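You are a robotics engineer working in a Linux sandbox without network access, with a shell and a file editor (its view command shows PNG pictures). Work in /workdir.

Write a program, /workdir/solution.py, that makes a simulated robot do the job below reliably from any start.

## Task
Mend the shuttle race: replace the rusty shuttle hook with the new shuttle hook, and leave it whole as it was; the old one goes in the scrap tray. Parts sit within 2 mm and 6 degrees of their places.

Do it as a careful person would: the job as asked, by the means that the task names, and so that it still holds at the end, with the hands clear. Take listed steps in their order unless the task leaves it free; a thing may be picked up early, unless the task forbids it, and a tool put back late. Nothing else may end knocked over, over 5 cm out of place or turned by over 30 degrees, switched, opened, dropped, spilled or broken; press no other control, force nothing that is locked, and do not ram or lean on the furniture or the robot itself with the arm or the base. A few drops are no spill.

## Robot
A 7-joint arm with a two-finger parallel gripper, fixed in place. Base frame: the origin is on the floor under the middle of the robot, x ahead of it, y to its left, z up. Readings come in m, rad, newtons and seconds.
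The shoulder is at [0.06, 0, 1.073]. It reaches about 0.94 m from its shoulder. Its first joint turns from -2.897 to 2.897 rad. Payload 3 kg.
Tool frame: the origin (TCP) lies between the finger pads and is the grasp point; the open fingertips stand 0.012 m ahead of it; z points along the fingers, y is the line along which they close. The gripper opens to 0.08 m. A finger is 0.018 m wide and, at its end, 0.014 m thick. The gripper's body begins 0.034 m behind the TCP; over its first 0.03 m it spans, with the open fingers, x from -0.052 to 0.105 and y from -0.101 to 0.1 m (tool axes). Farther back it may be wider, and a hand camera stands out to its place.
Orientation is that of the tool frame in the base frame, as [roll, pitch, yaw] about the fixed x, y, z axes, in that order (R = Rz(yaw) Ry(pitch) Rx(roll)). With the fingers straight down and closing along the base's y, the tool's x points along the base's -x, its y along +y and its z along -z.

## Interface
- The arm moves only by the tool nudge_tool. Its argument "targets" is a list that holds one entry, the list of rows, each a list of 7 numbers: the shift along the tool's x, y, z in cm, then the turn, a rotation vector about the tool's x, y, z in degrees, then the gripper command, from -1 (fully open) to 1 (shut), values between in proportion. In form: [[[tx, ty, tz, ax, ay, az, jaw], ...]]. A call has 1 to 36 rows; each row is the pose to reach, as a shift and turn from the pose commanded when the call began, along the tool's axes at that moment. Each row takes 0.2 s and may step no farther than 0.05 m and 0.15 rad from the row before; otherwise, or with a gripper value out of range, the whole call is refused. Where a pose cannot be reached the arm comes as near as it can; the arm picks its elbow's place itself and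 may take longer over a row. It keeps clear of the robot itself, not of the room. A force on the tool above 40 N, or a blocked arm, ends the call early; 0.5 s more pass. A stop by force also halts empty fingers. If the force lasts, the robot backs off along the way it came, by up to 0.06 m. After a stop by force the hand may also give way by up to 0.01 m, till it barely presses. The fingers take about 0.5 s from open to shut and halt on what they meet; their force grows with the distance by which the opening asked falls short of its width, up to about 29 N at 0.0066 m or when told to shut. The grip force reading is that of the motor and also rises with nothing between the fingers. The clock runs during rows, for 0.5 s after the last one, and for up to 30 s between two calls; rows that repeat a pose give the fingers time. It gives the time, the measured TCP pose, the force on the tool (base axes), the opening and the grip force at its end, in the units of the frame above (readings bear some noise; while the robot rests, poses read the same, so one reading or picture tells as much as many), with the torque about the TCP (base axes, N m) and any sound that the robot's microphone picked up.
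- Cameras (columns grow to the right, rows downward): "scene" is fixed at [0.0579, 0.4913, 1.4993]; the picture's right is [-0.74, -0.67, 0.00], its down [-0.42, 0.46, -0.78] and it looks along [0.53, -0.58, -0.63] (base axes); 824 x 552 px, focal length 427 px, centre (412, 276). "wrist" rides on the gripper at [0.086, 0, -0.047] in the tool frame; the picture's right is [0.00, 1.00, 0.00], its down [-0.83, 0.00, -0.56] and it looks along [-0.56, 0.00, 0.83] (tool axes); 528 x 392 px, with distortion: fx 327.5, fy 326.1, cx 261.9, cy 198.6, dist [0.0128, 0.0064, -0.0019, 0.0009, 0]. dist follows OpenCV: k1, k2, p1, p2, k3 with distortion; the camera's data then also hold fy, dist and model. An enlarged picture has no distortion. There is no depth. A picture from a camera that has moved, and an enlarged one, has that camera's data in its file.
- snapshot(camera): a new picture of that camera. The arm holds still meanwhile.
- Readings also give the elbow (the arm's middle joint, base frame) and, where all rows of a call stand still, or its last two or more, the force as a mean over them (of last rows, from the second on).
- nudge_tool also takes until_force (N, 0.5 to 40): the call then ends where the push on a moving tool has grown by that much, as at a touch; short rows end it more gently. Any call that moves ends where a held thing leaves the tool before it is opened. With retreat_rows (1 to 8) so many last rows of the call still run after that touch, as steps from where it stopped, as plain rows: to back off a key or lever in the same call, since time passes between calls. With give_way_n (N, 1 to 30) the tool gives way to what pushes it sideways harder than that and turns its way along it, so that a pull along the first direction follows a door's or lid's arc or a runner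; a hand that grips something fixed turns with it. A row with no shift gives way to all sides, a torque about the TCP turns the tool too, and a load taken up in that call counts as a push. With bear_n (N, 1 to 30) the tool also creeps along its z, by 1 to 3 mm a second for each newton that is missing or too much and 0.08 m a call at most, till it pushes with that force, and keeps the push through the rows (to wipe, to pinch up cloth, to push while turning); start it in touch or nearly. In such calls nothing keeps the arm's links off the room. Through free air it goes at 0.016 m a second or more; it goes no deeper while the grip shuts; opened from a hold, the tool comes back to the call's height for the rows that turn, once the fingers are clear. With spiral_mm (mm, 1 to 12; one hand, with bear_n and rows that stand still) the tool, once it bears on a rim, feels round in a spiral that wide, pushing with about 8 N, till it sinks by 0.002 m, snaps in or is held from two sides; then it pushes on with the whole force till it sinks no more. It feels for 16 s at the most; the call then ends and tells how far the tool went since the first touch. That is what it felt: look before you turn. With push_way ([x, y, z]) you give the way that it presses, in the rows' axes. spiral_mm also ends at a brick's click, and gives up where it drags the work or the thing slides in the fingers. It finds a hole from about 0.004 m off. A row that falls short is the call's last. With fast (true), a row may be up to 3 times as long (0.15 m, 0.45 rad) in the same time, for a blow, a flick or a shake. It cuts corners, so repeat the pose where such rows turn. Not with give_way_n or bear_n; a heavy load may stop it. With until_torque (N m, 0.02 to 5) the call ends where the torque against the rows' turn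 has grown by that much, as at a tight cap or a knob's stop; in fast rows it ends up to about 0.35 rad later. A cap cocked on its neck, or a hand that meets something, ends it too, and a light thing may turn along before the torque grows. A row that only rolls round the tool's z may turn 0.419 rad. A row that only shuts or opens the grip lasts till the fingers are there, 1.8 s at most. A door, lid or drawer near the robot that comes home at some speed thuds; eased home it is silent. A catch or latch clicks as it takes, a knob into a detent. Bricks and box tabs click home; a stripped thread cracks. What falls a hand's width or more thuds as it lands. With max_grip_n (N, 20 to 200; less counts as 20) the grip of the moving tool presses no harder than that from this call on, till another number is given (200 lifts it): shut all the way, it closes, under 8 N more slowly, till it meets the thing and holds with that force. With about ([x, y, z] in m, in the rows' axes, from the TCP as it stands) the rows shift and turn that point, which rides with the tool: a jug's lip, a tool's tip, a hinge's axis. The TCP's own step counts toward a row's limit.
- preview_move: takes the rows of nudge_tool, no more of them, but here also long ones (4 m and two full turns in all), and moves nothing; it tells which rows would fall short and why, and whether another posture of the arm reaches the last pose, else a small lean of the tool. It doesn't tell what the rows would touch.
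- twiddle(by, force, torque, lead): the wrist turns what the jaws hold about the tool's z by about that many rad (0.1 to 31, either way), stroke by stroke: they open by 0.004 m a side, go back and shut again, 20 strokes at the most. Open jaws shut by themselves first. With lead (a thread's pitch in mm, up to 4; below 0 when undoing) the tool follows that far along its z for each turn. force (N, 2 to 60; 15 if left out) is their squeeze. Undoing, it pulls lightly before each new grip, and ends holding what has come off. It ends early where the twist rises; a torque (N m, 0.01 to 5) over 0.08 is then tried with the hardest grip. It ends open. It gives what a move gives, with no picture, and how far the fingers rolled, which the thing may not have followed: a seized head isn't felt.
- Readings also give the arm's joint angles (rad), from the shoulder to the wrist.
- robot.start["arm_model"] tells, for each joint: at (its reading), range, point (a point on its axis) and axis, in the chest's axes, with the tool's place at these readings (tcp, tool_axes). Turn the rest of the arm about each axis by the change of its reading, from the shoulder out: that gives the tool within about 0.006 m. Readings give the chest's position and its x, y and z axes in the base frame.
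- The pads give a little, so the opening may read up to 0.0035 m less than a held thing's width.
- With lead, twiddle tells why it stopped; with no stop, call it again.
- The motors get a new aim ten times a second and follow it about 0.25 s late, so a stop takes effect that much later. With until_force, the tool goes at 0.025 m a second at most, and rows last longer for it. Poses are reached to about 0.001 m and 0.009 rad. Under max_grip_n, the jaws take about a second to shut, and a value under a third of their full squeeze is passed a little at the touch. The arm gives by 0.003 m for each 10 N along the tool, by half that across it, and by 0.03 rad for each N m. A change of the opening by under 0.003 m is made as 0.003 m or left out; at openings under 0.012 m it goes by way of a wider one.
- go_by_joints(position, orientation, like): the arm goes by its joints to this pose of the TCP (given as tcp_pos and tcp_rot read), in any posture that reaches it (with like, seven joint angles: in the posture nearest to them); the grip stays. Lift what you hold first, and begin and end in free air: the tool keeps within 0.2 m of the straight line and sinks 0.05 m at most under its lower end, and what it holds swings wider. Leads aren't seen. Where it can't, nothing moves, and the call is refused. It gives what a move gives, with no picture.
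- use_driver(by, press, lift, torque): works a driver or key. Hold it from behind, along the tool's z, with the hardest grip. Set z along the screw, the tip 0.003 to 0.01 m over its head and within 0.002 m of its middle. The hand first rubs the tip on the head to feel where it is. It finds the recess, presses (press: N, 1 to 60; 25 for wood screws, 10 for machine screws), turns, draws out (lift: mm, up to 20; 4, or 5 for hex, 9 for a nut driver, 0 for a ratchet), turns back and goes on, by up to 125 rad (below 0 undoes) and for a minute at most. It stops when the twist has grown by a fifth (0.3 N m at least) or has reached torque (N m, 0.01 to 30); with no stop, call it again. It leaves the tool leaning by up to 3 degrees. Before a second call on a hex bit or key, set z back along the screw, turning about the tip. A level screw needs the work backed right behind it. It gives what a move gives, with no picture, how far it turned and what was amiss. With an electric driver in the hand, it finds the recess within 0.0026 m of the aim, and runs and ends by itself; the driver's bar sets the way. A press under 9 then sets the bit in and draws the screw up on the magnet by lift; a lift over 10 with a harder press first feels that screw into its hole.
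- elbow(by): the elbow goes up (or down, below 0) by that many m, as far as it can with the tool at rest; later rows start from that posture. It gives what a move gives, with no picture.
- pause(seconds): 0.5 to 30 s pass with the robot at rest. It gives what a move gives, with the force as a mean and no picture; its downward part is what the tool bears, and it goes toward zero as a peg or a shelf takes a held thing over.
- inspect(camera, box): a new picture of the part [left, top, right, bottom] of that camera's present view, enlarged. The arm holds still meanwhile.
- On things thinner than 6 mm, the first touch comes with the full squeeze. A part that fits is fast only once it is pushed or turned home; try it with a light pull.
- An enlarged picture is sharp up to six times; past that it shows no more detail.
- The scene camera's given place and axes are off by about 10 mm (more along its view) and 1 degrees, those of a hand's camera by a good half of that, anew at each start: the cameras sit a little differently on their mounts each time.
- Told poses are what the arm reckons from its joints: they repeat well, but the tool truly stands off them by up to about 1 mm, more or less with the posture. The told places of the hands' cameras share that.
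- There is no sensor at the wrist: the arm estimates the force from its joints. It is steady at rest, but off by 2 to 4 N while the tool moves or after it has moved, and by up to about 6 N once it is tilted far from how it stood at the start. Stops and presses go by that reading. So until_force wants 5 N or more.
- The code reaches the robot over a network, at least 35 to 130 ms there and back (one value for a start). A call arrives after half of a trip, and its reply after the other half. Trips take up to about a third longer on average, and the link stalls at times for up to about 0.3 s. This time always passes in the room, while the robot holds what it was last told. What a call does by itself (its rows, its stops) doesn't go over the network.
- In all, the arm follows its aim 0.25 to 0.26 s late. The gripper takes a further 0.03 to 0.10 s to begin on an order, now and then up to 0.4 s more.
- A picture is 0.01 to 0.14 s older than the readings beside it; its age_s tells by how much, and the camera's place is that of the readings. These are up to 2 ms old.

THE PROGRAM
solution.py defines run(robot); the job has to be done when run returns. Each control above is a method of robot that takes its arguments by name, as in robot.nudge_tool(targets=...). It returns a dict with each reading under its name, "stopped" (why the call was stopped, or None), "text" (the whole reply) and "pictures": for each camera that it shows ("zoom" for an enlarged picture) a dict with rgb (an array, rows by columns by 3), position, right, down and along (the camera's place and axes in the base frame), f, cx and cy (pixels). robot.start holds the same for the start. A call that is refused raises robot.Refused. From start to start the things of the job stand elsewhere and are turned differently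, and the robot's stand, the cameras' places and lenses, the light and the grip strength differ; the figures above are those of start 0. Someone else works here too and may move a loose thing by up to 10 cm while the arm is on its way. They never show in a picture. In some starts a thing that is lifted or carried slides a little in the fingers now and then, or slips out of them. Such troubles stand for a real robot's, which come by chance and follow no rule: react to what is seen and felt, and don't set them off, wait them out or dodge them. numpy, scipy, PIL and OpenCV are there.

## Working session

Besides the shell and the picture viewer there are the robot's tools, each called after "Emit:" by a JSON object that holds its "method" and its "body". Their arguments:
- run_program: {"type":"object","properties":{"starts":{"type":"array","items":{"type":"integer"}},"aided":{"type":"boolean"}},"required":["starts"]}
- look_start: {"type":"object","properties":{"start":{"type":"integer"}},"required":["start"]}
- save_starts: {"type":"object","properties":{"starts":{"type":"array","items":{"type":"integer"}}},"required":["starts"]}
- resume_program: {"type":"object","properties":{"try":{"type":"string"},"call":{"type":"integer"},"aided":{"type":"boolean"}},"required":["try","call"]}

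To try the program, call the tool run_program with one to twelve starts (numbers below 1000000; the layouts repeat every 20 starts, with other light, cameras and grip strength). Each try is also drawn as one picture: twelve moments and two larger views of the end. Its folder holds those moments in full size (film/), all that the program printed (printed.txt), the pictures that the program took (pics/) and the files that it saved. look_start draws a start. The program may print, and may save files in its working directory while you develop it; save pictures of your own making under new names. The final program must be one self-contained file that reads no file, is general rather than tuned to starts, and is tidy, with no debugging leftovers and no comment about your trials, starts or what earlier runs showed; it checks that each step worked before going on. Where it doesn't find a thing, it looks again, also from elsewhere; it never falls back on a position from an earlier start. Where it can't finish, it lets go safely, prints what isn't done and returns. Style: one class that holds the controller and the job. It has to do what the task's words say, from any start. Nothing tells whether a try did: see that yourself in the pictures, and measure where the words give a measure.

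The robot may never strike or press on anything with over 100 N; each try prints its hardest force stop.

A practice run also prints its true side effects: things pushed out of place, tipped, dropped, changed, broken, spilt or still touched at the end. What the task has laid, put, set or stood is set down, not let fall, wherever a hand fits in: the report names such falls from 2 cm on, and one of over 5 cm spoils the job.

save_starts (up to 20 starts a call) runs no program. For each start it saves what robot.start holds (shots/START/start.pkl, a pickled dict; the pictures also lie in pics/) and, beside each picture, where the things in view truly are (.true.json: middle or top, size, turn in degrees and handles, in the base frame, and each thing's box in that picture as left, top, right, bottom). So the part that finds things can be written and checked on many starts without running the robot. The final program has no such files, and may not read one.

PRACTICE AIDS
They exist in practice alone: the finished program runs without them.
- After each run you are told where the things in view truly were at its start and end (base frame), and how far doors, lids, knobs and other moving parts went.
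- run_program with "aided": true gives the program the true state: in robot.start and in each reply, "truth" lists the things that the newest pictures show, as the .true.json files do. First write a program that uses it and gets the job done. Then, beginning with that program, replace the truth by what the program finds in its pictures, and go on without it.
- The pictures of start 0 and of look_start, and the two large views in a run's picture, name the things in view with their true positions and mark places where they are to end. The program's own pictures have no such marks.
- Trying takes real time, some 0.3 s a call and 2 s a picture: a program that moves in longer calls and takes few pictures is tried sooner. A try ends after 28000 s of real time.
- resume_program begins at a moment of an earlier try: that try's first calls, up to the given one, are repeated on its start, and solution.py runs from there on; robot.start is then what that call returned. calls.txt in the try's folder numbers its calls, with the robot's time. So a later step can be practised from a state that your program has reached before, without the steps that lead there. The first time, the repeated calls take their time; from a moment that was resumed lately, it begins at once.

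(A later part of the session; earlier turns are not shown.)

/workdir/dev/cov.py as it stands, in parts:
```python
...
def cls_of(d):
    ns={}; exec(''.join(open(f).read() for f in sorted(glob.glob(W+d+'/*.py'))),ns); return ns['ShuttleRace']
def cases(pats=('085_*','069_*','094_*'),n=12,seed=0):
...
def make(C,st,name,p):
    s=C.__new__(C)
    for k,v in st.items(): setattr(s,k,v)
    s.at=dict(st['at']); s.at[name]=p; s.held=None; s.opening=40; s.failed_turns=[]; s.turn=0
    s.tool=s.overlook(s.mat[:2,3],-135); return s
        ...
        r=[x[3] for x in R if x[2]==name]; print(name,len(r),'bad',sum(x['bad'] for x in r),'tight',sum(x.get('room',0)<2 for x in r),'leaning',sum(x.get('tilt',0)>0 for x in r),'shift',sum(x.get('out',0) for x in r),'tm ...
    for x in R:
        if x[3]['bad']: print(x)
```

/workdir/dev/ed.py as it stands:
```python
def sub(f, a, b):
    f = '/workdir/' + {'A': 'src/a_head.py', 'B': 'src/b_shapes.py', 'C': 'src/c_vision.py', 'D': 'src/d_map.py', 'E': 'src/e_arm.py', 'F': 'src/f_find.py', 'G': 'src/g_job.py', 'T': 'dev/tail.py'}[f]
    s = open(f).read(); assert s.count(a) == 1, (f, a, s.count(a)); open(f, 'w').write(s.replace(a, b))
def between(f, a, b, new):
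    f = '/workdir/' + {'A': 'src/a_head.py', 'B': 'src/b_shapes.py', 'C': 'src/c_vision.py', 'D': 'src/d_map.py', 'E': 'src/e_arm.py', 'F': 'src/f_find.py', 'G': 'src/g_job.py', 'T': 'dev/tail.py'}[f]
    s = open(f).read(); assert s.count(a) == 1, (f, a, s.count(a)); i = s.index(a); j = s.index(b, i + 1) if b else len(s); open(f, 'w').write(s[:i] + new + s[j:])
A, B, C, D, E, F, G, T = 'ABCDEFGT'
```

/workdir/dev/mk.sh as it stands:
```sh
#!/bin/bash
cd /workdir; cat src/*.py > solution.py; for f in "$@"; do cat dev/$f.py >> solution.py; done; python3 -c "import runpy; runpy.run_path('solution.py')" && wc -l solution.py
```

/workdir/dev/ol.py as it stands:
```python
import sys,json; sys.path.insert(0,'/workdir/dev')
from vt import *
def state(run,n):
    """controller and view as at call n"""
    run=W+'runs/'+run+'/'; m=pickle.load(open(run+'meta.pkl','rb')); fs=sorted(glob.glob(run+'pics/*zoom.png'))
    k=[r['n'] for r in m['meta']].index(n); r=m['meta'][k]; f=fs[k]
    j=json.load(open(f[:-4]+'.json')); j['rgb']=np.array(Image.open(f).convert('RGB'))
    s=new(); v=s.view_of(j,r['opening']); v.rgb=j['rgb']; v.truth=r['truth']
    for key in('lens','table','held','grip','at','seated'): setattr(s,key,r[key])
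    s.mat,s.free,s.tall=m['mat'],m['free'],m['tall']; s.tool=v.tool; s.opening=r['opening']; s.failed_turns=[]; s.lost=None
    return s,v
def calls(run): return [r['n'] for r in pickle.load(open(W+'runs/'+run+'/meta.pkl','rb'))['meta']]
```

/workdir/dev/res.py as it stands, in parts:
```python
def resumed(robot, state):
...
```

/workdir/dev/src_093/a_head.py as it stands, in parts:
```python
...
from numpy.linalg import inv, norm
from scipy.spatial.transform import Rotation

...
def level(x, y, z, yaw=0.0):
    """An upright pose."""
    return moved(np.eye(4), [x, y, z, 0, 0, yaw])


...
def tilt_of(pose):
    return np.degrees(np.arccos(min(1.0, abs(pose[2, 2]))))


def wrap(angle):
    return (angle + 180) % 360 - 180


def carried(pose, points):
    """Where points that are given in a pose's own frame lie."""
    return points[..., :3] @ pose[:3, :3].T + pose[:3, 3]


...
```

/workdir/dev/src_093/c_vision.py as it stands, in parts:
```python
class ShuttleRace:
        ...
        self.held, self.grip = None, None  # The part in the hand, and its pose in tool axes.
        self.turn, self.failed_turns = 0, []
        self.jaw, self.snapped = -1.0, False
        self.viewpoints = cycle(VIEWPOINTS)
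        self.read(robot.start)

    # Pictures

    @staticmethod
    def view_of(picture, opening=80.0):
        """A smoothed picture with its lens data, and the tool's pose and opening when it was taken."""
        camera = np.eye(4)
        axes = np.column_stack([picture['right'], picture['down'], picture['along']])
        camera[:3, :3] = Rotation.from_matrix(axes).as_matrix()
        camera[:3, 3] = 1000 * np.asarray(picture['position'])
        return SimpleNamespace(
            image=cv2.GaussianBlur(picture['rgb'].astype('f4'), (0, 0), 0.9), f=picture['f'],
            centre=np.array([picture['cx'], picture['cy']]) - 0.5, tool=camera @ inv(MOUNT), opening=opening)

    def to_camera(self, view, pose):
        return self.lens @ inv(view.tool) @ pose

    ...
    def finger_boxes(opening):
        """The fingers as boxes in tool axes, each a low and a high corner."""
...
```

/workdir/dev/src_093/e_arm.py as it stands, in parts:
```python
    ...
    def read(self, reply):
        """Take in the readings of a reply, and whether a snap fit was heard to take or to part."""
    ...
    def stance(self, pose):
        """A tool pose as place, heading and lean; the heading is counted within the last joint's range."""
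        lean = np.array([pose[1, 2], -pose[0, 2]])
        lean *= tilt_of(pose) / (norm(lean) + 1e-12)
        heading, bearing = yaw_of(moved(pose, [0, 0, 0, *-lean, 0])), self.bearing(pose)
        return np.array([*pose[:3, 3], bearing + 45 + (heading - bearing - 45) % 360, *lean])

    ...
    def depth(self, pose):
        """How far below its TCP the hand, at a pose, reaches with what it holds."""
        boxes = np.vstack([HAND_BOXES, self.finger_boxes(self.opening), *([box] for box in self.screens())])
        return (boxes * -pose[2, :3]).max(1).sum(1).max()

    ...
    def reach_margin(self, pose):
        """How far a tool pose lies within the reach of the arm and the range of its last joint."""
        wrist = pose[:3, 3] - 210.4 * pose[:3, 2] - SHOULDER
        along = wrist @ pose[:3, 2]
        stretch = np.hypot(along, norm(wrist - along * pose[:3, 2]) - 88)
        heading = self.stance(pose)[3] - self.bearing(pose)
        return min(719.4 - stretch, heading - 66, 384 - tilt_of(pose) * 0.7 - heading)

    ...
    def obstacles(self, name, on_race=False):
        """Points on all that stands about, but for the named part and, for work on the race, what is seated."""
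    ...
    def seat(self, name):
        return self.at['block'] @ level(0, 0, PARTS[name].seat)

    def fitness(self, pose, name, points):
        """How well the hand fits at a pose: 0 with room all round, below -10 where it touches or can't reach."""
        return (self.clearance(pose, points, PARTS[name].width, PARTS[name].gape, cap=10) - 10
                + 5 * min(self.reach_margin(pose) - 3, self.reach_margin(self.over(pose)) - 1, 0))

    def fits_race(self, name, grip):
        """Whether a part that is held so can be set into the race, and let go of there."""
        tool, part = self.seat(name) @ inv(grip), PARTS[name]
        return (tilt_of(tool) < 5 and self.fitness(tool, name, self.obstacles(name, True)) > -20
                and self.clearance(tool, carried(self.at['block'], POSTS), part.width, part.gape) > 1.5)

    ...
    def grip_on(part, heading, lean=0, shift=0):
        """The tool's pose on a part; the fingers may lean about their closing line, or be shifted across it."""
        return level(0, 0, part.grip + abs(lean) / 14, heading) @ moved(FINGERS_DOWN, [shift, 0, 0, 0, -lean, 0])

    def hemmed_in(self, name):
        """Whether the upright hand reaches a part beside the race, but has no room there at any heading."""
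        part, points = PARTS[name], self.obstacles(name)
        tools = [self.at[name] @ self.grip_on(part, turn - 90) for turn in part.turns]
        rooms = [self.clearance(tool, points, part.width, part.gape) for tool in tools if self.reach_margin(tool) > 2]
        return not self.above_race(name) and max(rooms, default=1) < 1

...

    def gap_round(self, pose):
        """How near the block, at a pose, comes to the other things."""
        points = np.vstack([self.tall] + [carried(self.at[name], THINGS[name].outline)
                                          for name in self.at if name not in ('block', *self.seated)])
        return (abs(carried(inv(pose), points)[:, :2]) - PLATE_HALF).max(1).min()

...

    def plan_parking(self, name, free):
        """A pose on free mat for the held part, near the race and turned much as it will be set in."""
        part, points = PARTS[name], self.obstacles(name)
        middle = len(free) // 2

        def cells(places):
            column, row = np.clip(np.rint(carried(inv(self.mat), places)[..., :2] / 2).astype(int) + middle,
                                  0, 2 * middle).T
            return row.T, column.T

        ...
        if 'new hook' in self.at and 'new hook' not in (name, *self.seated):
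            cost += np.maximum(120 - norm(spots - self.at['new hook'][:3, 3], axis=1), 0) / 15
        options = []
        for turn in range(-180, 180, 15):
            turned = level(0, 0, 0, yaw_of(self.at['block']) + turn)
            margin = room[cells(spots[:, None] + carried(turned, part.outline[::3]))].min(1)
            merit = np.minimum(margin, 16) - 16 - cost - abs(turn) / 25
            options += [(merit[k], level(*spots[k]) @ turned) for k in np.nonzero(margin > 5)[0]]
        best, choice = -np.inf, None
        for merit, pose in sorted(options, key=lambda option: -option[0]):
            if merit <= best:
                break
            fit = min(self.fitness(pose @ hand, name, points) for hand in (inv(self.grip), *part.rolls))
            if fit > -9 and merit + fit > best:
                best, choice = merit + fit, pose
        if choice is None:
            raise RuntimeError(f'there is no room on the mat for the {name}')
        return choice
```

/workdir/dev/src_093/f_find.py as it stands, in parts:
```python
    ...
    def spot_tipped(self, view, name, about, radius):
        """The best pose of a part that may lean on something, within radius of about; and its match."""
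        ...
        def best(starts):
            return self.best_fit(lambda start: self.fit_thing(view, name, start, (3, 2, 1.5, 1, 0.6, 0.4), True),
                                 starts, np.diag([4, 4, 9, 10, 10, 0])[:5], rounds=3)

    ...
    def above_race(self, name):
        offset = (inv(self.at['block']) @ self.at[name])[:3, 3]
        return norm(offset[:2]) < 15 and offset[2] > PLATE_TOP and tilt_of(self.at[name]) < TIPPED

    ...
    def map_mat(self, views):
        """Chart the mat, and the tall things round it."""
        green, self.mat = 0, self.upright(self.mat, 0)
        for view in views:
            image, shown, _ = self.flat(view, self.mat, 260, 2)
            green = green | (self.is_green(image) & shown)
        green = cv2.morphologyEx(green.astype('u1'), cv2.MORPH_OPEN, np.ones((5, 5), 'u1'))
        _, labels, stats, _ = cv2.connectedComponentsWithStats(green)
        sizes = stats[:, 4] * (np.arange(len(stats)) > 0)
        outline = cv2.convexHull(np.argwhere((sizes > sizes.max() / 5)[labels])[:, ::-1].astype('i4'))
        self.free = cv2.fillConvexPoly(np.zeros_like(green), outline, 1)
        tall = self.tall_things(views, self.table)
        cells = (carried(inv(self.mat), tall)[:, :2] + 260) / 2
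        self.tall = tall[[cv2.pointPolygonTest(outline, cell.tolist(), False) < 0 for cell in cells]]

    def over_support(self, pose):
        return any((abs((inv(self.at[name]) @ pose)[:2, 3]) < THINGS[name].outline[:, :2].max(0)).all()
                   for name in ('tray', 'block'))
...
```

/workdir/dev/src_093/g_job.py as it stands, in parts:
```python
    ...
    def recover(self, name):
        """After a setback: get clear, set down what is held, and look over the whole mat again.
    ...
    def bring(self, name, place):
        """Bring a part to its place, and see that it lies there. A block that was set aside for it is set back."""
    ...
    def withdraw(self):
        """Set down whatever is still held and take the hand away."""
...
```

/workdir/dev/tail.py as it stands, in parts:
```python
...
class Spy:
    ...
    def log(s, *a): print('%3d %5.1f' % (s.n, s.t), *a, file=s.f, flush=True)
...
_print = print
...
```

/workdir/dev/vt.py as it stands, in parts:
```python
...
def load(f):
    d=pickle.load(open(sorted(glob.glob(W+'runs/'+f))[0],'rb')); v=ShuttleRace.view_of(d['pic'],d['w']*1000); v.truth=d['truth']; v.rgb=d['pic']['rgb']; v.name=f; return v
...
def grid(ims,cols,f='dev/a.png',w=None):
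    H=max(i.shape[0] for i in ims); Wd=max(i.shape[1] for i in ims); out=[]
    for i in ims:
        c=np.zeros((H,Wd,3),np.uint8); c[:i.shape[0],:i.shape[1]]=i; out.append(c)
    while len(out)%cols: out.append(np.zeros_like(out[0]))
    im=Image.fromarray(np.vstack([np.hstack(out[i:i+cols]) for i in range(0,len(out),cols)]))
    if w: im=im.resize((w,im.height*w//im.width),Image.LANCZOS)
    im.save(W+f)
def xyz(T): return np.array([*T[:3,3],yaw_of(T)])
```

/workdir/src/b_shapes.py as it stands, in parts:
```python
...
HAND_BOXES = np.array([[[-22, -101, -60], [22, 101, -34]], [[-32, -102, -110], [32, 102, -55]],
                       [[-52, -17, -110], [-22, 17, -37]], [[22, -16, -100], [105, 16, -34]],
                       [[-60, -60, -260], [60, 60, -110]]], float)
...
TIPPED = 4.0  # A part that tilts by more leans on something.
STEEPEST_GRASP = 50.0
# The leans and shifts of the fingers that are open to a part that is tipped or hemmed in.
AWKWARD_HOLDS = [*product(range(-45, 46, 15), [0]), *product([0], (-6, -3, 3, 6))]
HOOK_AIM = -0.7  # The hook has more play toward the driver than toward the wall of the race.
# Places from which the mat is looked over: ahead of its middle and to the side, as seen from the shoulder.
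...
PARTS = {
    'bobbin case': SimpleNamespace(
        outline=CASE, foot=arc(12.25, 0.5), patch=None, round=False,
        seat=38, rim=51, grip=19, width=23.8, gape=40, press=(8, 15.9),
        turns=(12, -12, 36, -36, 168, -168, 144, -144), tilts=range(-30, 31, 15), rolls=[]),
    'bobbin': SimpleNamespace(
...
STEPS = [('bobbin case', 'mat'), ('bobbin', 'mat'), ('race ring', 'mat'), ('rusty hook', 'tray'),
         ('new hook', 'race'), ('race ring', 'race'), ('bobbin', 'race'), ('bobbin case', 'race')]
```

```bash
cd /workdir/dev; python3 - <<'E'
from ed import *
between(E, "    def hemmed_in(self, name):", "    def gap_round(self, pose):", '''    def effort(self, tool, turn):
        """What speaks against a grasp's turn: the hand's way there, and that much the same turn has failed."""
        return (abs(self.stance(tool)[3] - self.stance(self.tool)[3]) / 150
                + sum(2 for failed in self.failed_turns if abs(wrap(turn - failed)) < 15))

    def plan_grasp(self, name, place):
        """The tool pose that best takes a part and, if it is bound for the race, also sets it in."""
        part, pose = PARTS[name], self.at[name]
        here, there = self.obstacles(name, self.above_race(name)), self.obstacles(name, True)
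        options = []
        for turn in sorted({*part.turns, *(range(-180, 180, 6) if part.round else ())}):
            grip = self.grip_on(part, turn - 90)
            fit = self.fitness(pose @ grip, name, here)
            merit = fit + 2 * min(fit + 9, 0) - self.effort(pose @ grip, turn) - (0 if turn in part.turns else 8)
            if place == 'race' and not part.rolls or name in self.seated:
                merit += max(self.fitness(self.seat(name) @ grip, name, there), -12) / 1.5 - abs(turn) / 50
                merit -= 0 if self.fits_race(name, inv(grip)) else 5
            options.append((merit, fit, turn, pose @ grip))
        _, fit, self.turn, tool = max(options, key=lambda option: option[0])
        if tilt_of(pose) > TIPPED or fit < -8.5 and not self.above_race(name):
            self.turn, tool = self.plan_awkward(name, here)
        return tool

    def plan_awkward(self, name, points):
        """The turn and the grasp for a part that is tipped, hemmed in or far off; the fingers may lean."""
        part, pose = PARTS[name], self.at[name]
        points = points[norm(points[:, :2] - pose[:2, 3], axis=1) < 250]
        points = np.vstack([points - [0, 0, rise] for rise in (0, 15, 35)])
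        options = []
        for turn, (lean, shift) in product(range(-180, 180, 6), AWKWARD_HOLDS):
            stray = 0 if part.round else min(abs(wrap(turn - flat)) for flat in part.turns)
            tool = pose @ self.grip_on(part, turn - 90, lean, shift)
            if stray <= 18 and tool[2, 2] < -np.cos(np.radians(STEEPEST_GRASP)) and self.reach_margin(tool) > 2:
                cost = self.effort(tool, turn) + stray / 6 + tilt_of(tool) / 8 + abs(lean) / 12 + abs(shift)
                options.append((cost + 5 * max(self.table + self.depth(tool) - tool[2, 3], 0), turn, tool))
        least, choice = np.inf, None
        for cost, turn, tool in sorted(options, key=lambda option: option[0]):
            if cost >= least:
                break
            fit = self.fitness(tool, name, points)
            cost -= fit + 2 * min(fit + 9, 0)
            if cost < least:
                least, choice = cost, (turn, tool)
        if choice is None:
            raise RuntimeError(f'the {name} lies out of reach or leans too far to be taken')
        return choice

''')
sub(B, "STEEPEST_GRASP = 50.0", "STEEPEST_GRASP = 53.0")
between(B, "# The leans and shifts", "HOOK_AIM", '''# The leans and shifts of the fingers that are open to a part that is tipped, hemmed in or far off.
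AWKWARD_HOLDS = [(lean, shift) for lean in range(-52, 53, 4) for shift in (0, -3, 3, -6, 6)
                 if not lean or lean * shift <= 0 and abs(shift) < 6]
''')
E
sed -i 's/^    for x in R:$/    for x in R if len(sys.argv)>2 else []:/' cov.py
time python3 cov.py src v | sed 's/np.float64//g; s/np.True_/T/g; s/np.False_/F/g; s/.bad.: True, //; s/[(){}'"'"']//g' | cut -c1-200
```

```text
new hook 289 bad 6 tight 9 leaning 18 shift 0 tmax 0.7
race ring 288 bad 1 tight 1 leaning 10 shift 0 tmax 3.9
bobbin 300 bad 10 tight 34 leaning 83 shift 0 tmax 6.8
bobbin case 300 bad 13 tight 40 leaning 63 shift 0 tmax 4.4
88, 069_start5025, bobbin case, room: -0.0, reach: 118.0, tilt: 12, out: False, t: 2.9, r: 718, turn: -54
263, 069_start5029, bobbin, room: -2.3, reach: 75.0, tilt: 0, out: False, t: 0.1, r: 729, turn: -54
264, 069_start5029, bobbin, room: -6.8, reach: 6.0, tilt: 12, out: False, t: 1.5, r: 837, turn: -144
267, 069_start5029, bobbin, room: -3.4, reach: 51.1, tilt: 4, out: False, t: 4.0, r: 763, turn: 162
277, 069_start5029, bobbin case, room: -2.6, reach: 45.8, tilt: 0, out: False, t: 0.0, r: 758, turn: 36
307, 069_start5030, bobbin, room: -2.7, reach: 4.5, tilt: 16, out: False, t: 1.4, r: 842, turn: 36
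417, 069_start5032, bobbin case, room: -0.0, reach: 120.1, tilt: 16, out: False, t: 3.6, r: 723, turn: -54
453, 069_start5033, bobbin, room: -1.4, reach: 68.5, tilt: 0, out: False, t: 6.1, r: 735, turn: -162
471, 069_start5033, bobbin case, room: -2.4, reach: 90.2, tilt: 0, out: False, t: 4.2, r: 720, turn: -126
506, 069_start5034, bobbin, room: -9.8, reach: 12.8, tilt: 0, out: False, t: 0.1, r: 791, turn: 18
510, 069_start5034, bobbin case, room: -1.5, reach: 141.0, tilt: 0, out: False, t: 3.3, r: 660, turn: -54
603, 085_start5036, bobbin, room: -2.0, reach: 4.2, tilt: 16, out: False, t: 1.6, r: 835, turn: 42
650, 085_start5037, bobbin, room: -2.0, reach: 10.9, tilt: 8, out: False, t: 2.3, r: 818, turn: -84
692, 085_start5038, bobbin, room: -1.2, reach: 12.3, tilt: 0, out: False, t: 0.1, r: 792, turn: 54
707, 085_start5038, bobbin case, room: -0.0, reach: 6.0, tilt: 12, out: False, t: 0.4, r: 824, turn: -54
713, 085_start5038, bobbin case, room: -0.8, reach: 8.9, tilt: 0, out: False, t: 0.0, r: 795, turn: 36
765, 085_start5040, new hook, why: the new hook lies out of reach or leans too far to be taken, t: 0
767, 085_start5040, new hook, why: the new hook lies out of reach or leans too far to be taken, t: 0
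768, 085_start5040, new hook, why: the new hook lies out of reach or leans too far to be taken, t: 0
770, 085_start5040, new hook, why: the new hook lies out of reach or leans too far to be taken, t: 0
772, 085_start5040, new hook, room: -3.8, reach: 9.2, tilt: 40, out: False, t: 0.4, r: 890, turn: -42
773, 085_start5040, new hook, why: the new hook lies out of reach or leans too far to be taken, t: 0
779, 085_start5040, bobbin, room: -2.6, reach: 19.8, tilt: 0, out: False, t: 0.1, r: 784, turn: -18
788, 085_start5040, bobbin case, room: -7.8, reach: 13.7, tilt: 0, out: False, t: 0.0, r: 791, turn: 12
913, 085_start5043, race ring, room: -0.4, reach: 57.8, tilt: 0, out: False, t: 0.1, r: 693, turn: -30
932, 085_start5043, bobbin case, room: -2.8, reach: 19.9, tilt: 0, out: False, t: 0.0, r: 784, turn: -36
943, 085_start5043, bobbin case, room: -1.8, reach: 25.1, tilt: 0, out: False, t: 0.0, r: 779, turn: -36
991, 085_start5044, bobbin case, room: -0.8, reach: 88.5, tilt: 0, out: False, t: 4.4, r: 718, turn: -126
1081, 085_start5046, bobbin case, room: -2.4, reach: 90.7, tilt: 0, out: False, t: 4.4, r: 693, turn: -126
1173, 094_start5054, bobbin case, room: -1.7, reach: 26.2, tilt: 8, out: False, t: 2.9, r: 751, turn: -168
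real	7m6.963s
user	6m43.672s
sys	0m23.240s
```

```bash
cd /workdir/dev; cat > u32.py <<'E'
from cov import *
C=cls_of('src'); R=pickle.load(open('cov_src.pkl','rb')); bad={x[0] for x in R if x[3]['bad'] and 'why' not in x[3]}
import matplotlib; matplotlib.use('Agg')
E
python3 -c "import matplotlib" 2>&1; cat > u32.py <<'E'
from cov import *
C=cls_of('src'); R=pickle.load(open('cov_src.pkl','rb')); bad={x[0] for x in R if x[3]['bad'] and 'why' not in x[3]}
ims=[]
for i,(run,name,st,p) in enumerate(cases()):
    if i not in bad: continue
    s=make(C,st,name,p); g=s.plan_grasp(name,'race'); part=PARTS[name]
    pts=np.vstack([s.obstacles(name),carried(p,part.outline[part.outline[:,2]>8])])
    boxes=np.vstack([HAND_BOXES,s.finger_boxes(part.gape)]); best=(99,)
    for z in (0,8,16,30,45):
        q=carried(inv(level(0,0,z)@g),pts); o=np.maximum(boxes[:,None,0]-q,q-boxes[:,None,1]); d=norm(np.maximum(o,0),axis=-1)+np.minimum(o.max(-1),0)
        b,k=np.unravel_index(d.argmin(),d.shape)
        if d.min()<best[0]: best=(d.min(),z,b,k)
    d,z,b,k=best; print(i,name,'room %.1f at +%d box %d'%(d,z,b),'tall' if k<len(s.tall) else 'other','h %.0f'%(pts[k,2]-s.table),'dist %.0f'%norm(pts[k,:2]-p[:2,3]))
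    im=np.full((260,260,3),255,'u1'); px=lambda P:np.rint((P[...,:2]-p[:2,3])*[.85,-.85]+130).astype(int)
    for P,(u,w) in zip(pts,px(pts)):
        h=P[2]-s.table; cv2.circle(im,(int(u),int(w)),1,(int(min(255,h*1.6)),0,int(max(0,255-h*3))),-1)
    for lo,hi in boxes[[0,1,3,5,7,8,10]]:
        cv2.polylines(im,[cv2.convexHull(px(carried(g,np.array(list(product(*zip(lo,hi)))))).astype('i4'))],True,(0,160,0))
    cv2.circle(im,tuple(map(int,px(pts[k]))),5,(0,0,0),1); cv2.putText(im,str(i),(3,14),0,.5,(0,0,0)); ims.append(im)
grid(ims,5)
E
python3 u32.py
```

```text
Traceback (most recent call last):
  File "<string>", line 1, in <module>
    import matplotlib
ModuleNotFoundError: No module named 'matplotlib'
88 bobbin case room -0.0 at +0 box 5 other h 14 dist 22
263 bobbin room -2.3 at +45 box 1 tall h 171 dist 101
264 bobbin room -6.8 at +45 box 1 tall h 171 dist 59
267 bobbin room -3.4 at +45 box 1 tall h 171 dist 95
277 bobbin case room -2.6 at +45 box 1 tall h 171 dist 89
307 bobbin room -2.7 at +0 box 5 other h 24 dist 28
417 bobbin case room -0.0 at +0 box 5 other h 14 dist 22
453 bobbin room -1.4 at +8 box 8 other h 24 dist 31
471 bobbin case room -2.4 at +0 box 5 other h 15 dist 26
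506 bobbin room -9.8 at +30 box 1 tall h 147 dist 85
510 bobbin case room -1.5 at +0 box 5 other h 19 dist 33
603 bobbin room -2.0 at +0 box 2 other h 45 dist 57
650 bobbin room -2.0 at +0 box 3 other h 46 dist 74
692 bobbin room -1.2 at +8 box 1 tall h 135 dist 99
707 bobbin case room -0.0 at +0 box 5 other h 14 dist 22
713 bobbin case room -0.8 at +45 box 1 tall h 147 dist 103
772 new hook room -3.8 at +45 box 1 tall h 164 dist 96
779 bobbin room -2.6 at +45 box 1 tall h 164 dist 86
788 bobbin case room -7.8 at +45 box 1 tall h 164 dist 94
913 race ring room -0.4 at +45 box 1 tall h 165 dist 102
932 bobbin case room -2.8 at +45 box 1 tall h 171 dist 96
943 bobbin case room -1.8 at +45 box 1 tall h 165 dist 100
991 bobbin case room -0.8 at +0 box 5 other h 15 dist 23
1081 bobbin case room -2.4 at +0 box 5 other h 15 dist 26
1173 bobbin case room -1.7 at +45 box 1 tall h 172 dist 101
```

View /workdir/dev/a.png

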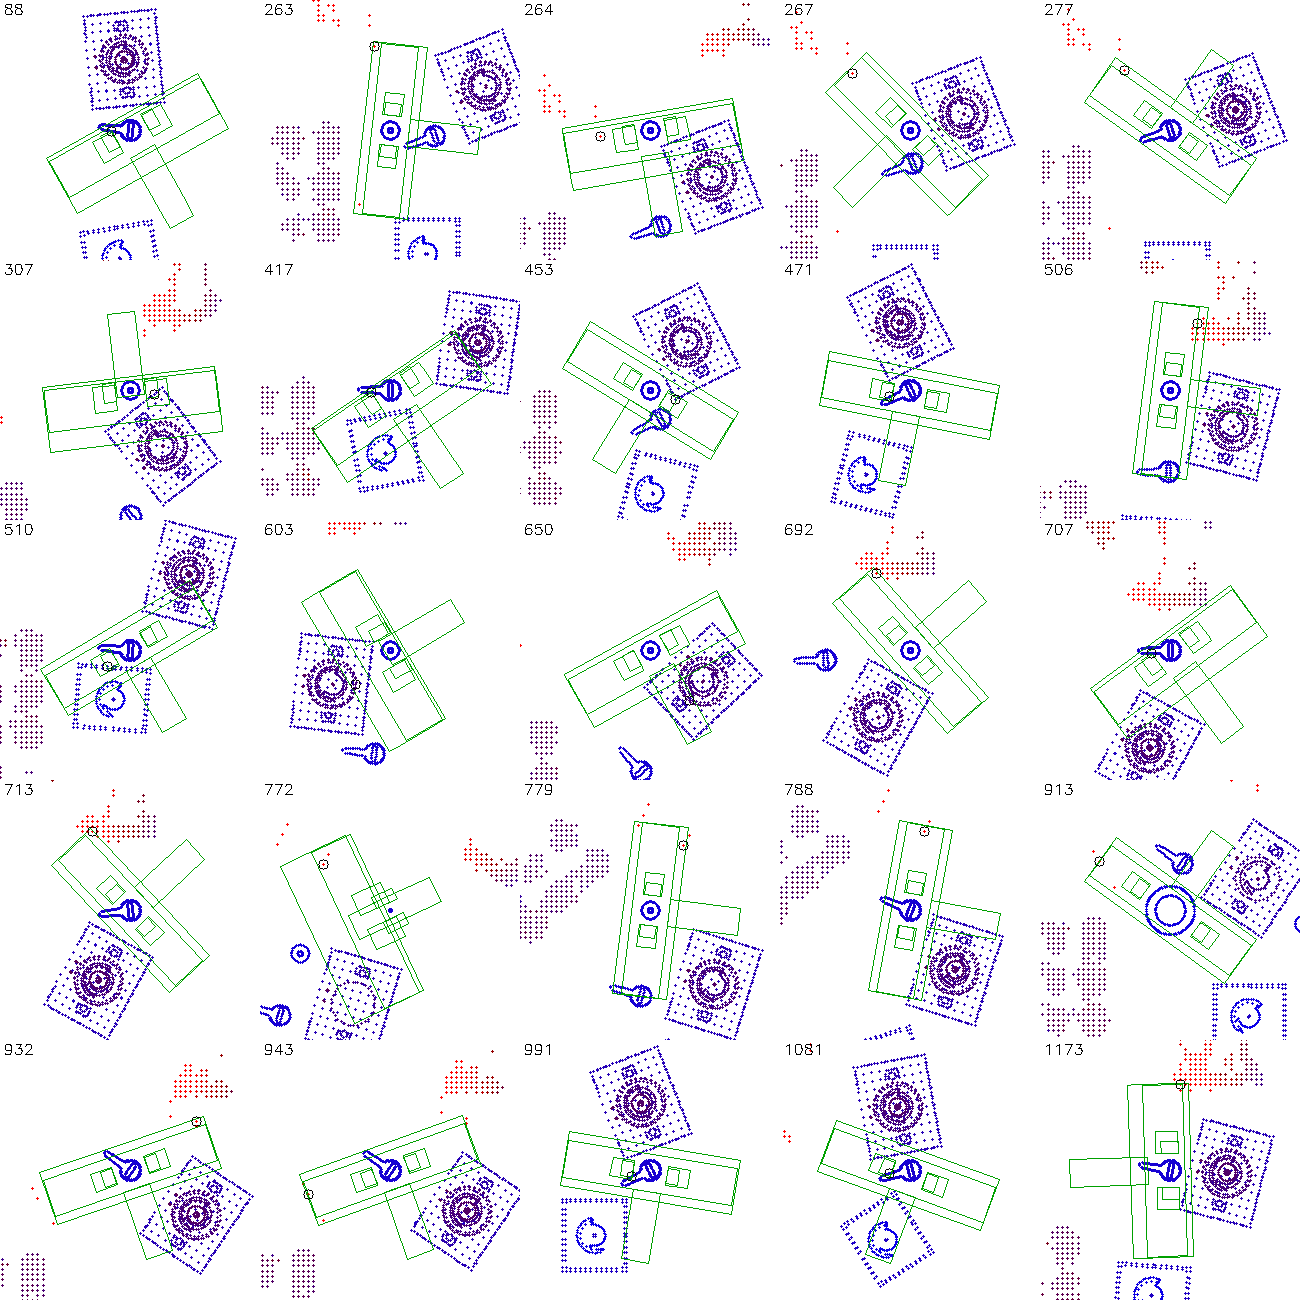

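```bash
cd /workdir/dev; python3 - <<'E'
from ed import *
sub(E, """        points = points[norm(points[:, :2] - pose[:2, 3], axis=1) < 250]
""", """        horn = part.outline[(part.outline[:, 2] > 8) & (norm(part.outline[:, :2], axis=1) > part.width / 2 + 6)]
        points = np.vstack([points[norm(points[:, :2] - pose[:2, 3], axis=1) < 250], carried(pose, horn)])
""")
sub(F, """        self.tall = tall[[cv2.pointPolygonTest(outline, cell.tolist(), False) < 0 for cell in cells]]
""", """        tall = tall[[cv2.pointPolygonTest(outline, cell.tolist(), False) < 0 for cell in cells]]
        solid = tall[KDTree(tall).query_ball_point(tall, 13, return_length=True) > 4]
        self.tall = np.vstack([tall, solid - [0, 0, 45]])  # The hand can't come down to the room under them either.
""")
sub(A, "from scipy.spatial.transform", "from scipy.spatial import KDTree\nfrom scipy.spatial.transform")
s=open('cov.py').read()
s=s.replace("    s.at=dict(st['at']);","    t=st['tall']; s.solid=t[KDTree(t).query_ball_point(t,13,return_length=True)>4]; s.tall=np.vstack([t,s.solid-[0,0,45]])\n    s.at=dict(st['at']);")
s=s.replace("    pts=np.vstack([s.obstacles(name),carried","    s.tall=s.solid\n    pts=np.vstack([s.obstacles(name),carried")
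open('cov.py','w').write(s)
E
python3 -c "
from scipy.spatial import KDTree; import numpy as np
t=np.zeros((0,3)); t=t[[]]; print(t[KDTree(t).query_ball_point(t,13,return_length=True)>4].shape)"
cat > u33.py <<'E'
# do the lowered copies change the plans for the parts where they really lay?
from cov import *
O,N=cls_of('dev/src_093'),cls_of('src'); n=d=0
for run in sorted(glob.glob(W+'runs/085_*/')+glob.glob(W+'runs/069_*/')+glob.glob(W+'runs/091_*/')):
    fs=sorted(glob.glob(run+'state*.pkl'),key=lambda f:int(f.split('state')[-1][:-4]))
    for f,(name,place) in zip(fs,STEPS[1:]):
        st=pickle.load(open(f,'rb'))
        if name not in st['at']: continue
        a=make(O,st,name,st['at'][name]); a.tall=st['tall']; b=make(N,st,name,st['at'][name])
        ga,gb=a.plan_grasp(name,place),b.plan_grasp(name,place); n+=1
        if not np.allclose(ga,gb,atol=1e-3): d+=1; print(run[-10:],name,place,a.turn,b.turn,round(tilt_of(ga)),round(tilt_of(gb)),[round(float(b.fitness(g,name,b.obstacles(name,b.above_race(name)))),1) for g in(ga,gb)])
print(n,d)
E
python3 u33.py > u33.txt 2>&1 &
time python3 cov.py src v | sed 's/np.float64//g; s/np.True_/T/g; s/np.False_/F/g; s/.bad.: True, //; s/[(){}'"'"']//g' | cut -c1-200; wait; cat u33.txt
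```

```text
(0, 3)
new hook 289 bad 5 tight 6 leaning 18 shift 0 tmax 0.8
race ring 288 bad 0 tight 0 leaning 10 shift 0 tmax 3.5
bobbin 300 bad 4 tight 26 leaning 84 shift 0 tmax 7.8
bobbin case 300 bad 3 tight 30 leaning 63 shift 0 tmax 5.1
307, 069_start5030, bobbin, room: -2.7, reach: 4.5, tilt: 16, out: False, t: 1.5, r: 842, turn: 36
453, 069_start5033, bobbin, room: -1.4, reach: 68.5, tilt: 0, out: False, t: 5.1, r: 735, turn: -162
510, 069_start5034, bobbin case, room: -2.1, reach: 73.0, tilt: 0, out: False, t: 3.9, r: 660, turn: -126
603, 085_start5036, bobbin, room: -2.0, reach: 4.2, tilt: 16, out: False, t: 1.4, r: 835, turn: 42
650, 085_start5037, bobbin, room: -2.0, reach: 10.9, tilt: 8, out: False, t: 2.1, r: 818, turn: -84
765, 085_start5040, new hook, why: the new hook lies out of reach or leans too far to be taken, t: 0
767, 085_start5040, new hook, why: the new hook lies out of reach or leans too far to be taken, t: 0
768, 085_start5040, new hook, why: the new hook lies out of reach or leans too far to be taken, t: 0
770, 085_start5040, new hook, why: the new hook lies out of reach or leans too far to be taken, t: 0
773, 085_start5040, new hook, why: the new hook lies out of reach or leans too far to be taken, t: 0
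991, 085_start5044, bobbin case, room: -1.4, reach: 85.5, tilt: 0, out: False, t: 4.3, r: 718, turn: -126
1081, 085_start5046, bobbin case, room: -2.5, reach: 90.9, tilt: 4, out: False, t: 4.5, r: 693, turn: -126
start5028/ race ring mat 30 -50 0 0 [-12.7, -5.2]
start5028/ race ring race 30 -30 0 0 [-0.4, 0.0]
start5028/ bobbin case race 36 -36 0 0 [0.0, 0.0]
start5040/ new hook race 0 -54 44 44 [-16.2, -11.2]
start5042/ new hook race 0 102 6 8 [-7.4, -0.0]
start5043/ race ring race -10 -66 0 0 [-8.8, -0.6]
_start420/ new hook race 0 -54 44 44 [-11.3, -10.5]
_start422/ new hook race 0 102 8 8 [0.0, 0.0]
_start423/ race ring race 30 -102 0 0 [-9.5, -1.6]
210 9
real	8m8.842s
user	8m26.404s
sys	0m17.166s
```

```bash
cd /workdir/dev; cat > u34.py <<'E'
from ol import *
from cov import cls_of
O,N=cls_of('dev/src_093'),cls_of('src')
s,_=state('094_start5054',184); s.seated=[]; s.held=None
for n in (129,135,141,146,149):
    f=W+'runs/093_start5054/pics/%03d_zoom.png'%n; j=json.load(open(f[:-4]+'.json')); j['rgb']=np.array(Image.open(f).convert('RGB')); v=s.view_of(j,80)
    out=[]
    for C in (O,N):
        s.__class__=C; t0=time.time(); p,m=s.spot_tipped(v,'rusty hook',level(118,700,s.table),70 if n<149 else 20)
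        out.append('%s t%.0f m%.2f %.0fs'%(xyz(p).round(),tilt_of(p),m,time.time()-t0))
    print(n,' | '.join(out))
E
python3 u34.py
cat > e30.py <<'E'

def run(robot):
    s = resumed(robot, '094_start5054/state180.pkl'); name = 'bobbin case'
    t = s.tall; s.tall = np.vstack([t, t[KDTree(t).query_ball_point(t, 13, return_length=True) > 4] - [0, 0, 45]])
    try:
        s.recover(name)
        s.bring(*STEPS[7])
        s.withdraw()
    except Exception: s.log(traceback.format_exc()); _print(traceback.format_exc()[-200:])
    pickle.dump(dict(meta=s.meta, mat=s.mat, free=s.free, tall=s.tall, lens=s.lens, table=s.table), open('meta.pkl', 'wb'))
E
cd ..; ls runs/094_start5054/*.pkl; dev/mk.sh tail res e30
```

```text
129 [ 47. 714. 778. 179.] t33 m0.00 17s | [125. 689. 794.  91.] t55 m0.56 27s
135 [180. 641. 778. 124.] t0 m0.00 16s | [180. 641. 778. 124.] t0 m0.00 28s
141 [178. 640. 778. 124.] t0 m0.00 16s | [178. 640. 778. 124.] t0 m0.00 26s
146 [124. 688. 795.  93.] t55 m0.74 16s | [124. 688. 795.  93.] t55 m0.74 28s
149 [124. 687. 794.  90.] t37 m0.78 7s | [124. 687. 794.  90.] t37 m0.78 11s
runs/094_start5054/meta.pkl
runs/094_start5054/state104.pkl
runs/094_start5054/state126.pkl
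runs/094_start5054/state154.pkl
runs/094_start5054/state180.pkl
runs/094_start5054/state43.pkl
runs/094_start5054/state63.pkl
runs/094_start5054/state85.pkl
1541 solution.py
```

Emit:
{"method": "resume_program", "body": {"try": "094_start5054", "call": 189, "aided": true}}

```text
start 5054: the program ran to its end; ended at 442 s after 127 calls; force stops 0; side effects: none; picture: runs/095_start5054/film.png
truly, at the start (base frame, m): race block middle [0.132, 0.75, 0.804], turned 76.0 degrees; new shuttle hook middle [0.176, 0.637, 0.784], turned 123.0 degrees; race ring middle [0.132, 0.75, 0.816], turned 76.0 degrees; bobbin case middle [0.12, 0.753, 0.823], turned 76.0 degrees; rusty shuttle hook middle [0.128, 0.751, 0.82], turned 76.0 degrees; race scrap top [0.044, 0.604, 0.781], turned -4.0 degrees; thread spool middle [-0.104, 0.518, 0.809], turned -9.0 degrees; lid middle [-0.22, 0.515, 0.844], turned -90.0 degrees; thread spool middle [-0.104, 0.566, 0.809], turned -171.0 degrees; thread spool middle [-0.056, 0.566, 0.809], turned -88.0 degrees; small jar middle [-0.22, 0.515, 0.811], turned -90.0 degrees; thread spool middle [-0.104, 0.614, 0.809], turned -127.0 degrees; thread spool middle [-0.056, 0.614, 0.809], turned -136.0 degrees; spool rack middle [-0.08, 0.59, 0.798], turned -90.0 degrees; button middle [-0.194, 0.587, 0.777], turned -87.0 degrees; thread spool middle [-0.104, 0.662, 0.809], turned 135.0 degrees
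truly, at the end (base frame, m): race block middle [0.132, 0.75, 0.804], turned 76.0 degrees; new shuttle hook middle [0.128, 0.75, 0.82], turned 77.0 degrees; race ring middle [0.132, 0.75, 0.816], turned 75.0 degrees; bobbin case middle [0.12, 0.753, 0.823], turned 75.0 degrees; rusty shuttle hook middle [0.039, 0.606, 0.788], turned 75.0 degrees; race scrap top [0.044, 0.604, 0.781], turned -4.0 degrees; scrap tray middle [0.044, 0.604, 0.787], turned -4.0 degrees; thread spool middle [-0.056, 0.566, 0.809], turned -88.0 degrees; thread spool middle [-0.056, 0.614, 0.809], turned -136.0 degrees; thread spool middle [-0.056, 0.662, 0.809], turned 18.0 degrees; thread spool middle [-0.104, 0.566, 0.809], turned -171.0 degrees; thread spool middle [-0.104, 0.518, 0.809], turned -9.0 degrees; thread spool middle [-0.104, 0.614, 0.809], turned -127.0 degrees; spool rack middle [-0.08, 0.59, 0.798], turned -90.0 degrees; thread spool middle [-0.104, 0.662, 0.809], turned 135.0 degrees; lid middle [-0.22, 0.515, 0.844], turned -90.0 degrees
Setback: the bobbin case slipped out of the fingers.
```

```bash
cd /workdir; grep -v " spot \| tipped " runs/095_start5054/log.txt | sed -n 8,48p | cut -c1-230
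```

```text
  6 241.4 BRING bobbin case race
  7 251.4    nudge 14 [-251.01  117.15  226.03   16.06  -20.45   74.43   -1.  ]  -> [ 62.7 800.9 861.4] F [4.2, -0.6, 1.4] w 80.0  
  8 251.4   look [63.1 800.7 861.1 y-172.0 t24.1]
  8 251.4 PICK bobbin case [59.8 803.4 796.2 y-169.9 t24.0] turn -168 room 13.0 reach 9.2
  9 255.0    nudge 2 [0. 0. 0. 0. 0. 0. 0.]  -> [ 62.7 800.7 860.7] F [4.0, -0.9, 0.3] w 39.8  
 10 256.3    nudge 4 [22.1   4.06 43.25 -1.41 -0.   -1.8   0.  ]  -> [ 59.8 804.2 812.8] F [3.9, -0.9, 0.2] w 39.8  
 11 257.9    nudge 5 [ 6.96 -0.35 15.12  0.15  0.01 -0.38  0.  ] feel -> [ 59.7 804.1 795.3] F [3.3, 0.3, 0.9] w 39.8  
 12 259.9    nudge 2 [0. 0. 0. 0. 0. 0. 1.]  -> [ 59.4 804.1 795.2] F [3.4, 0.6, 0.3] w 24.0  
 13 259.9   look [59.3 803.8 795.2 y-169.5 t24.0]
 13 259.9  hold 13  bobbin case grip [ 7.6   0.18 17.88] change [-0.05  0.18 -0.37] [0.   0.03 0.69] m 0.62 [59.6 804.0 775.8 y87.5 t0.3] TRUE [59.3 804.6 777.0 y88.0 t0]
 14 261.7    nudge 6 [-3.46 -0.02 -7.76  0.    0.    0.    1.  ]  -> [ 59.6 804.1 804.1] F [4.0, -1.2, 0.0] w 23.8  
 15 264.7    nudge 12 [-27.84  -0.22 -62.51   0.     0.     0.     1.  ]  -> [ 59.4 803.9 871.6] F [2.1, -0.6, 0.0] w 23.8  
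 16 265.6    nudge 1 [-0.41 -0.01 -0.91 -0.    0.    0.    1.  ]  -> [ 59.5 804.2 873.6] F [1.0, 0.1, -0.5] w 23.8  
 17 267.9    nudge 3 [  7.68 -43.09  -2.17   4.95   0.02  10.52   1.  ] feel -> [ 59.3 759.7 871.7] F [3.7, -1.0, -0.5] w 23.8  
 18 269.1    nudge 1 [ 5.72  0.75 13.28  0.2   0.13 -0.01  1.  ] feel -> [ 59.1 761.1 858.2] F [1.6, -0.1, 0.9] w 23.8  
 19 269.1   look [59.4 760.8 858.2 y179.0 t24.2]
 19 269.1  hold 19  bobbin case grip [ 7.63  0.25 17.84] change [ 0.03  0.06 -0.05] [ 0.    0.18 -0.28] m 0.74 [59.7 760.9 838.8 y76.3 t0.1] TRUE [58.9 761.0 840.0 y76.0 t0]
 19 269.1 SET bobbin case [60.0 760.0 775.8 y75.9 t0.0] room 12.0 reach 22.6
 20 270.1    nudge 2 [11.22 -0.8  25.63  0.28  0.    0.29  1.  ]  -> [ 59.2 760.3 830.3] F [0.0, -1.3, 0.1] w 23.8  
 21 272.1    nudge 7 [12.53  0.31 28.46 -0.31  0.06  0.01  1.  ] feel -> [ 60.1 759.8 798.6] F [2.6, -0.5, -0.5] w 23.8  
 22 273.2    nudge 3 [1.57 0.02 3.57 0.   0.   0.   1.  ] feel -> [ 59.6 759.9 795.1] F [1.7, -0.6, 0.3] w 23.8  
 22 273.2  lower bobbin case True rel [-6.3 73.0 -38.1 y-0.2 t0.5]
 23 274.3    nudge 2 [0. 0. 0. 0. 0. 0. 0.]  -> [ 59.6 759.9 795. ] F [1.7, -0.6, -0.3] w 39.8  
 24 276.5    nudge 7 [-27.27  -0.35 -62.05  -0.     0.     0.     0.  ]  -> [ 59.2 759.8 862.9] F [2.5, 1.3, -0.5] w 39.8  
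 25 279.0    nudge 1 [-2.62  0.23 -4.51  0.03 -4.28  0.73  0.  ] feel -> [ 59.6 759.8 867.8] F [3.1, 0.7, 0.3] w 39.8  
 26 279.0   look [59.8 759.6 867.7 y177.7 t28.2]
 26 279.0 PICK bobbin case [60.3 759.6 796.6 y177.7 t28.0] turn -168 room 11.5 reach 21.7
 27 283.1    nudge 4 [25.66 -0.16 48.71  0.23  0.21 -0.02  0.  ]  -> [ 60.5 760.2 812.7] F [1.3, -0.9, 0.4] w 39.8  
 28 284.6    nudge 5 [ 7.96 -0.15 13.94 -0.24  0.3   0.26  0.  ] feel -> [ 59.9 759.5 796.2] F [3.0, 0.1, 2.2] w 39.8  
 29 286.8    nudge 2 [0. 0. 0. 0. 0. 0. 1.]  -> [ 60.  759.5 796.2] F [2.6, 0.3, 1.3] w 24.0  
 30 286.8   look [60.2 759.4 796.1 y177.8 t27.9]
 30 286.8  hold 30  bobbin case grip [ 9.56  0.13 17.84] change [ 0.04  0.13 -0.22] [0.   0.01 0.63] m 0.63 [60.1 759.5 775.8 y75.2 t0.3] TRUE [58.9 760.0 777.0 y76.0 t0]
 31 288.6    nudge 6 [-3.98  0.01 -7.51  0.    0.    0.    1.  ]  -> [ 60.1 759.4 805.6] F [3.9, 0.2, -0.6] w 23.8  
 32 291.5    nudge 12 [-32.32  -0.04 -61.03   0.     0.     0.     1.  ]  -> [ 59.9 759.5 874.3] F [2.5, 1.3, 0.2] w 23.8  
 33 292.9    nudge 1 [ 7.58  0.77 14.32 -0.21  0.   -0.75  1.  ] feel -> [ 60.  760.1 858.2] F [2.9, -0.1, 0.6] w 23.8  
 34 292.9   look [59.8 760.1 858.3 y178.3 t27.9]
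 34 292.9  hold 34  bobbin case grip [ 9.52  0.42 17.93] change [-0.04  0.29  0.09] [ 0.    0.08 -0.02] m 0.72 [59.8 760.5 838.0 y75.6 t0.2] TRUE [58.9 761.0 839.0 y76.0 t0]
 34 292.9 SET bobbin case [60.0 760.0 775.8 y75.9 t0.0] room 11.3 reach 22.6
 35 293.9    nudge 2 [12.59 -0.42 24.09  0.09 -0.04 -0.31  1.  ]  -> [ 60.3 759.6 831. ] F [2.1, 2.1, -0.3] w 23.8  
 36 295.8    nudge 7 [14.82  0.35 27.08  0.16 -0.08  0.09  1.  ] feel -> [ 59.5 759.9 800. ] F [1.4, 1.2, -0.1] w 23.8  
 37 297.0    nudge 3 [2.04 0.01 3.86 0.   0.   0.   1.  ] feel -> [ 59.3 759.8 795.9] F [1.4, 0.2, 0.0] w 23.8  
```

```bash
cd /workdir/dev; python3 - <<'E'
from ed import *
sub(E, """            if fit > -9 and merit + fit > best:
                best, choice = merit + fit, pose
""", """            if fit > -9 and merit + fit > best:
                retake = max((self.fitness(pose @ grip, name, points) for grip in regrips), default=0)
                merit += fit + self.merit_of(max(retake, -14))
                if merit > best:
                    best, choice = merit, pose
""")
sub(E, """        best, choice = -np.inf, None
        for merit, pose in sorted""", """        best, choice, regrips = -np.inf, None, self.regrips(name)
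        for merit, pose in sorted""")
sub(E, '''    def plan_parking(self, name, free):
        """A pose on free mat for the held part, near the race and turned much as it will be set in."""''', '''    def regrips(self, name):
        """The grips that would set the held part into the race, if its present grip does not."""
        if PARTS[name].rolls or self.fits_race(name, self.grip):
            return []
        grips = [self.grip_on(PARTS[name], turn - 90) for turn in PARTS[name].turns]
        return [grip for grip in grips if self.fits_race(name, inv(grip))]

    def plan_parking(self, name, free):
        """A pose on free mat for the held part: near the race, turned much as it is set in, with room to retake it."""''')
sub(E, "merit = fit + 2 * min(fit + 9, 0) - self.effort", "merit = self.merit_of(fit) - self.effort")
sub(E, """            fit = self.fitness(tool, name, points)
            cost -= fit + 2 * min(fit + 9, 0)
""", """            cost -= self.merit_of(self.fitness(tool, name, points))
""")
sub(E, "    def fits_race(self, name, grip):", '''    @staticmethod
    def merit_of(fitness):
        """A fitness as it counts in a choice: a hand that is about to touch counts threefold."""
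        return fitness + 2 * min(fitness + 9, 0)

    def fits_race(self, name, grip):''')
E
cat > u35.py <<'E'
from cov import *
from collections import Counter
C=cls_of(sys.argv[1]); cnt=Counter(); tmax=0
for i,(run,name,st,p) in enumerate(cases()):
    if i%2!=int(sys.argv[2]): continue
    s=make(C,st,name,p); k=0
    try:
        while k<4:
            g=s.plan_grasp(name,'race'); s.tool=g; grip=inv(g)@s.at[name]
            if s.fits_race(name,grip): break
            k+=1; s.held,s.grip=name,grip; t0=time.time(); s.at[name]=s.plan_parking(name,s.free.copy()); tmax=max(tmax,time.time()-t0); s.tool=s.at[name]@inv(grip); s.held=None
    except RuntimeError as e: k=str(e)[:40]
    cnt[name,k]+=1
    if k not in (0,1): print(i,run,name,k,flush=True)
print(sorted(cnt.items(),key=str),tmax)
E
(timeout 570 python3 u35.py src 0 > u35a.txt 2>&1 &) ; timeout 570 python3 u35.py src 1 > u35b.txt 2>&1; sleep 5; cat u35a.txt u35b.txt
```

```text
768 085_start5040 new hook the new hook lies out of reach or leans 
770 085_start5040 new hook the new hook lies out of reach or leans 
[(('bobbin case', 0), 121), (('bobbin case', 1), 29), (('bobbin', 0), 112), (('bobbin', 1), 38), (('new hook', 'the new hook lies out of reach or leans '), 2), (('new hook', 0), 134), (('new hook', 1), 9), (('race ring', 0), 140), (('race ring', 1), 4)] 0.9793705940246582
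765 085_start5040 new hook the new hook lies out of reach or leans 
767 085_start5040 new hook the new hook lies out of reach or leans 
773 085_start5040 new hook the new hook lies out of reach or leans 
[(('bobbin case', 0), 124), (('bobbin case', 1), 26), (('bobbin', 0), 113), (('bobbin', 1), 37), (('new hook', 'the new hook lies out of reach or leans '), 3), (('new hook', 0), 133), (('new hook', 1), 8), (('race ring', 0), 139), (('race ring', 1), 5)] 1.2481517791748047
```

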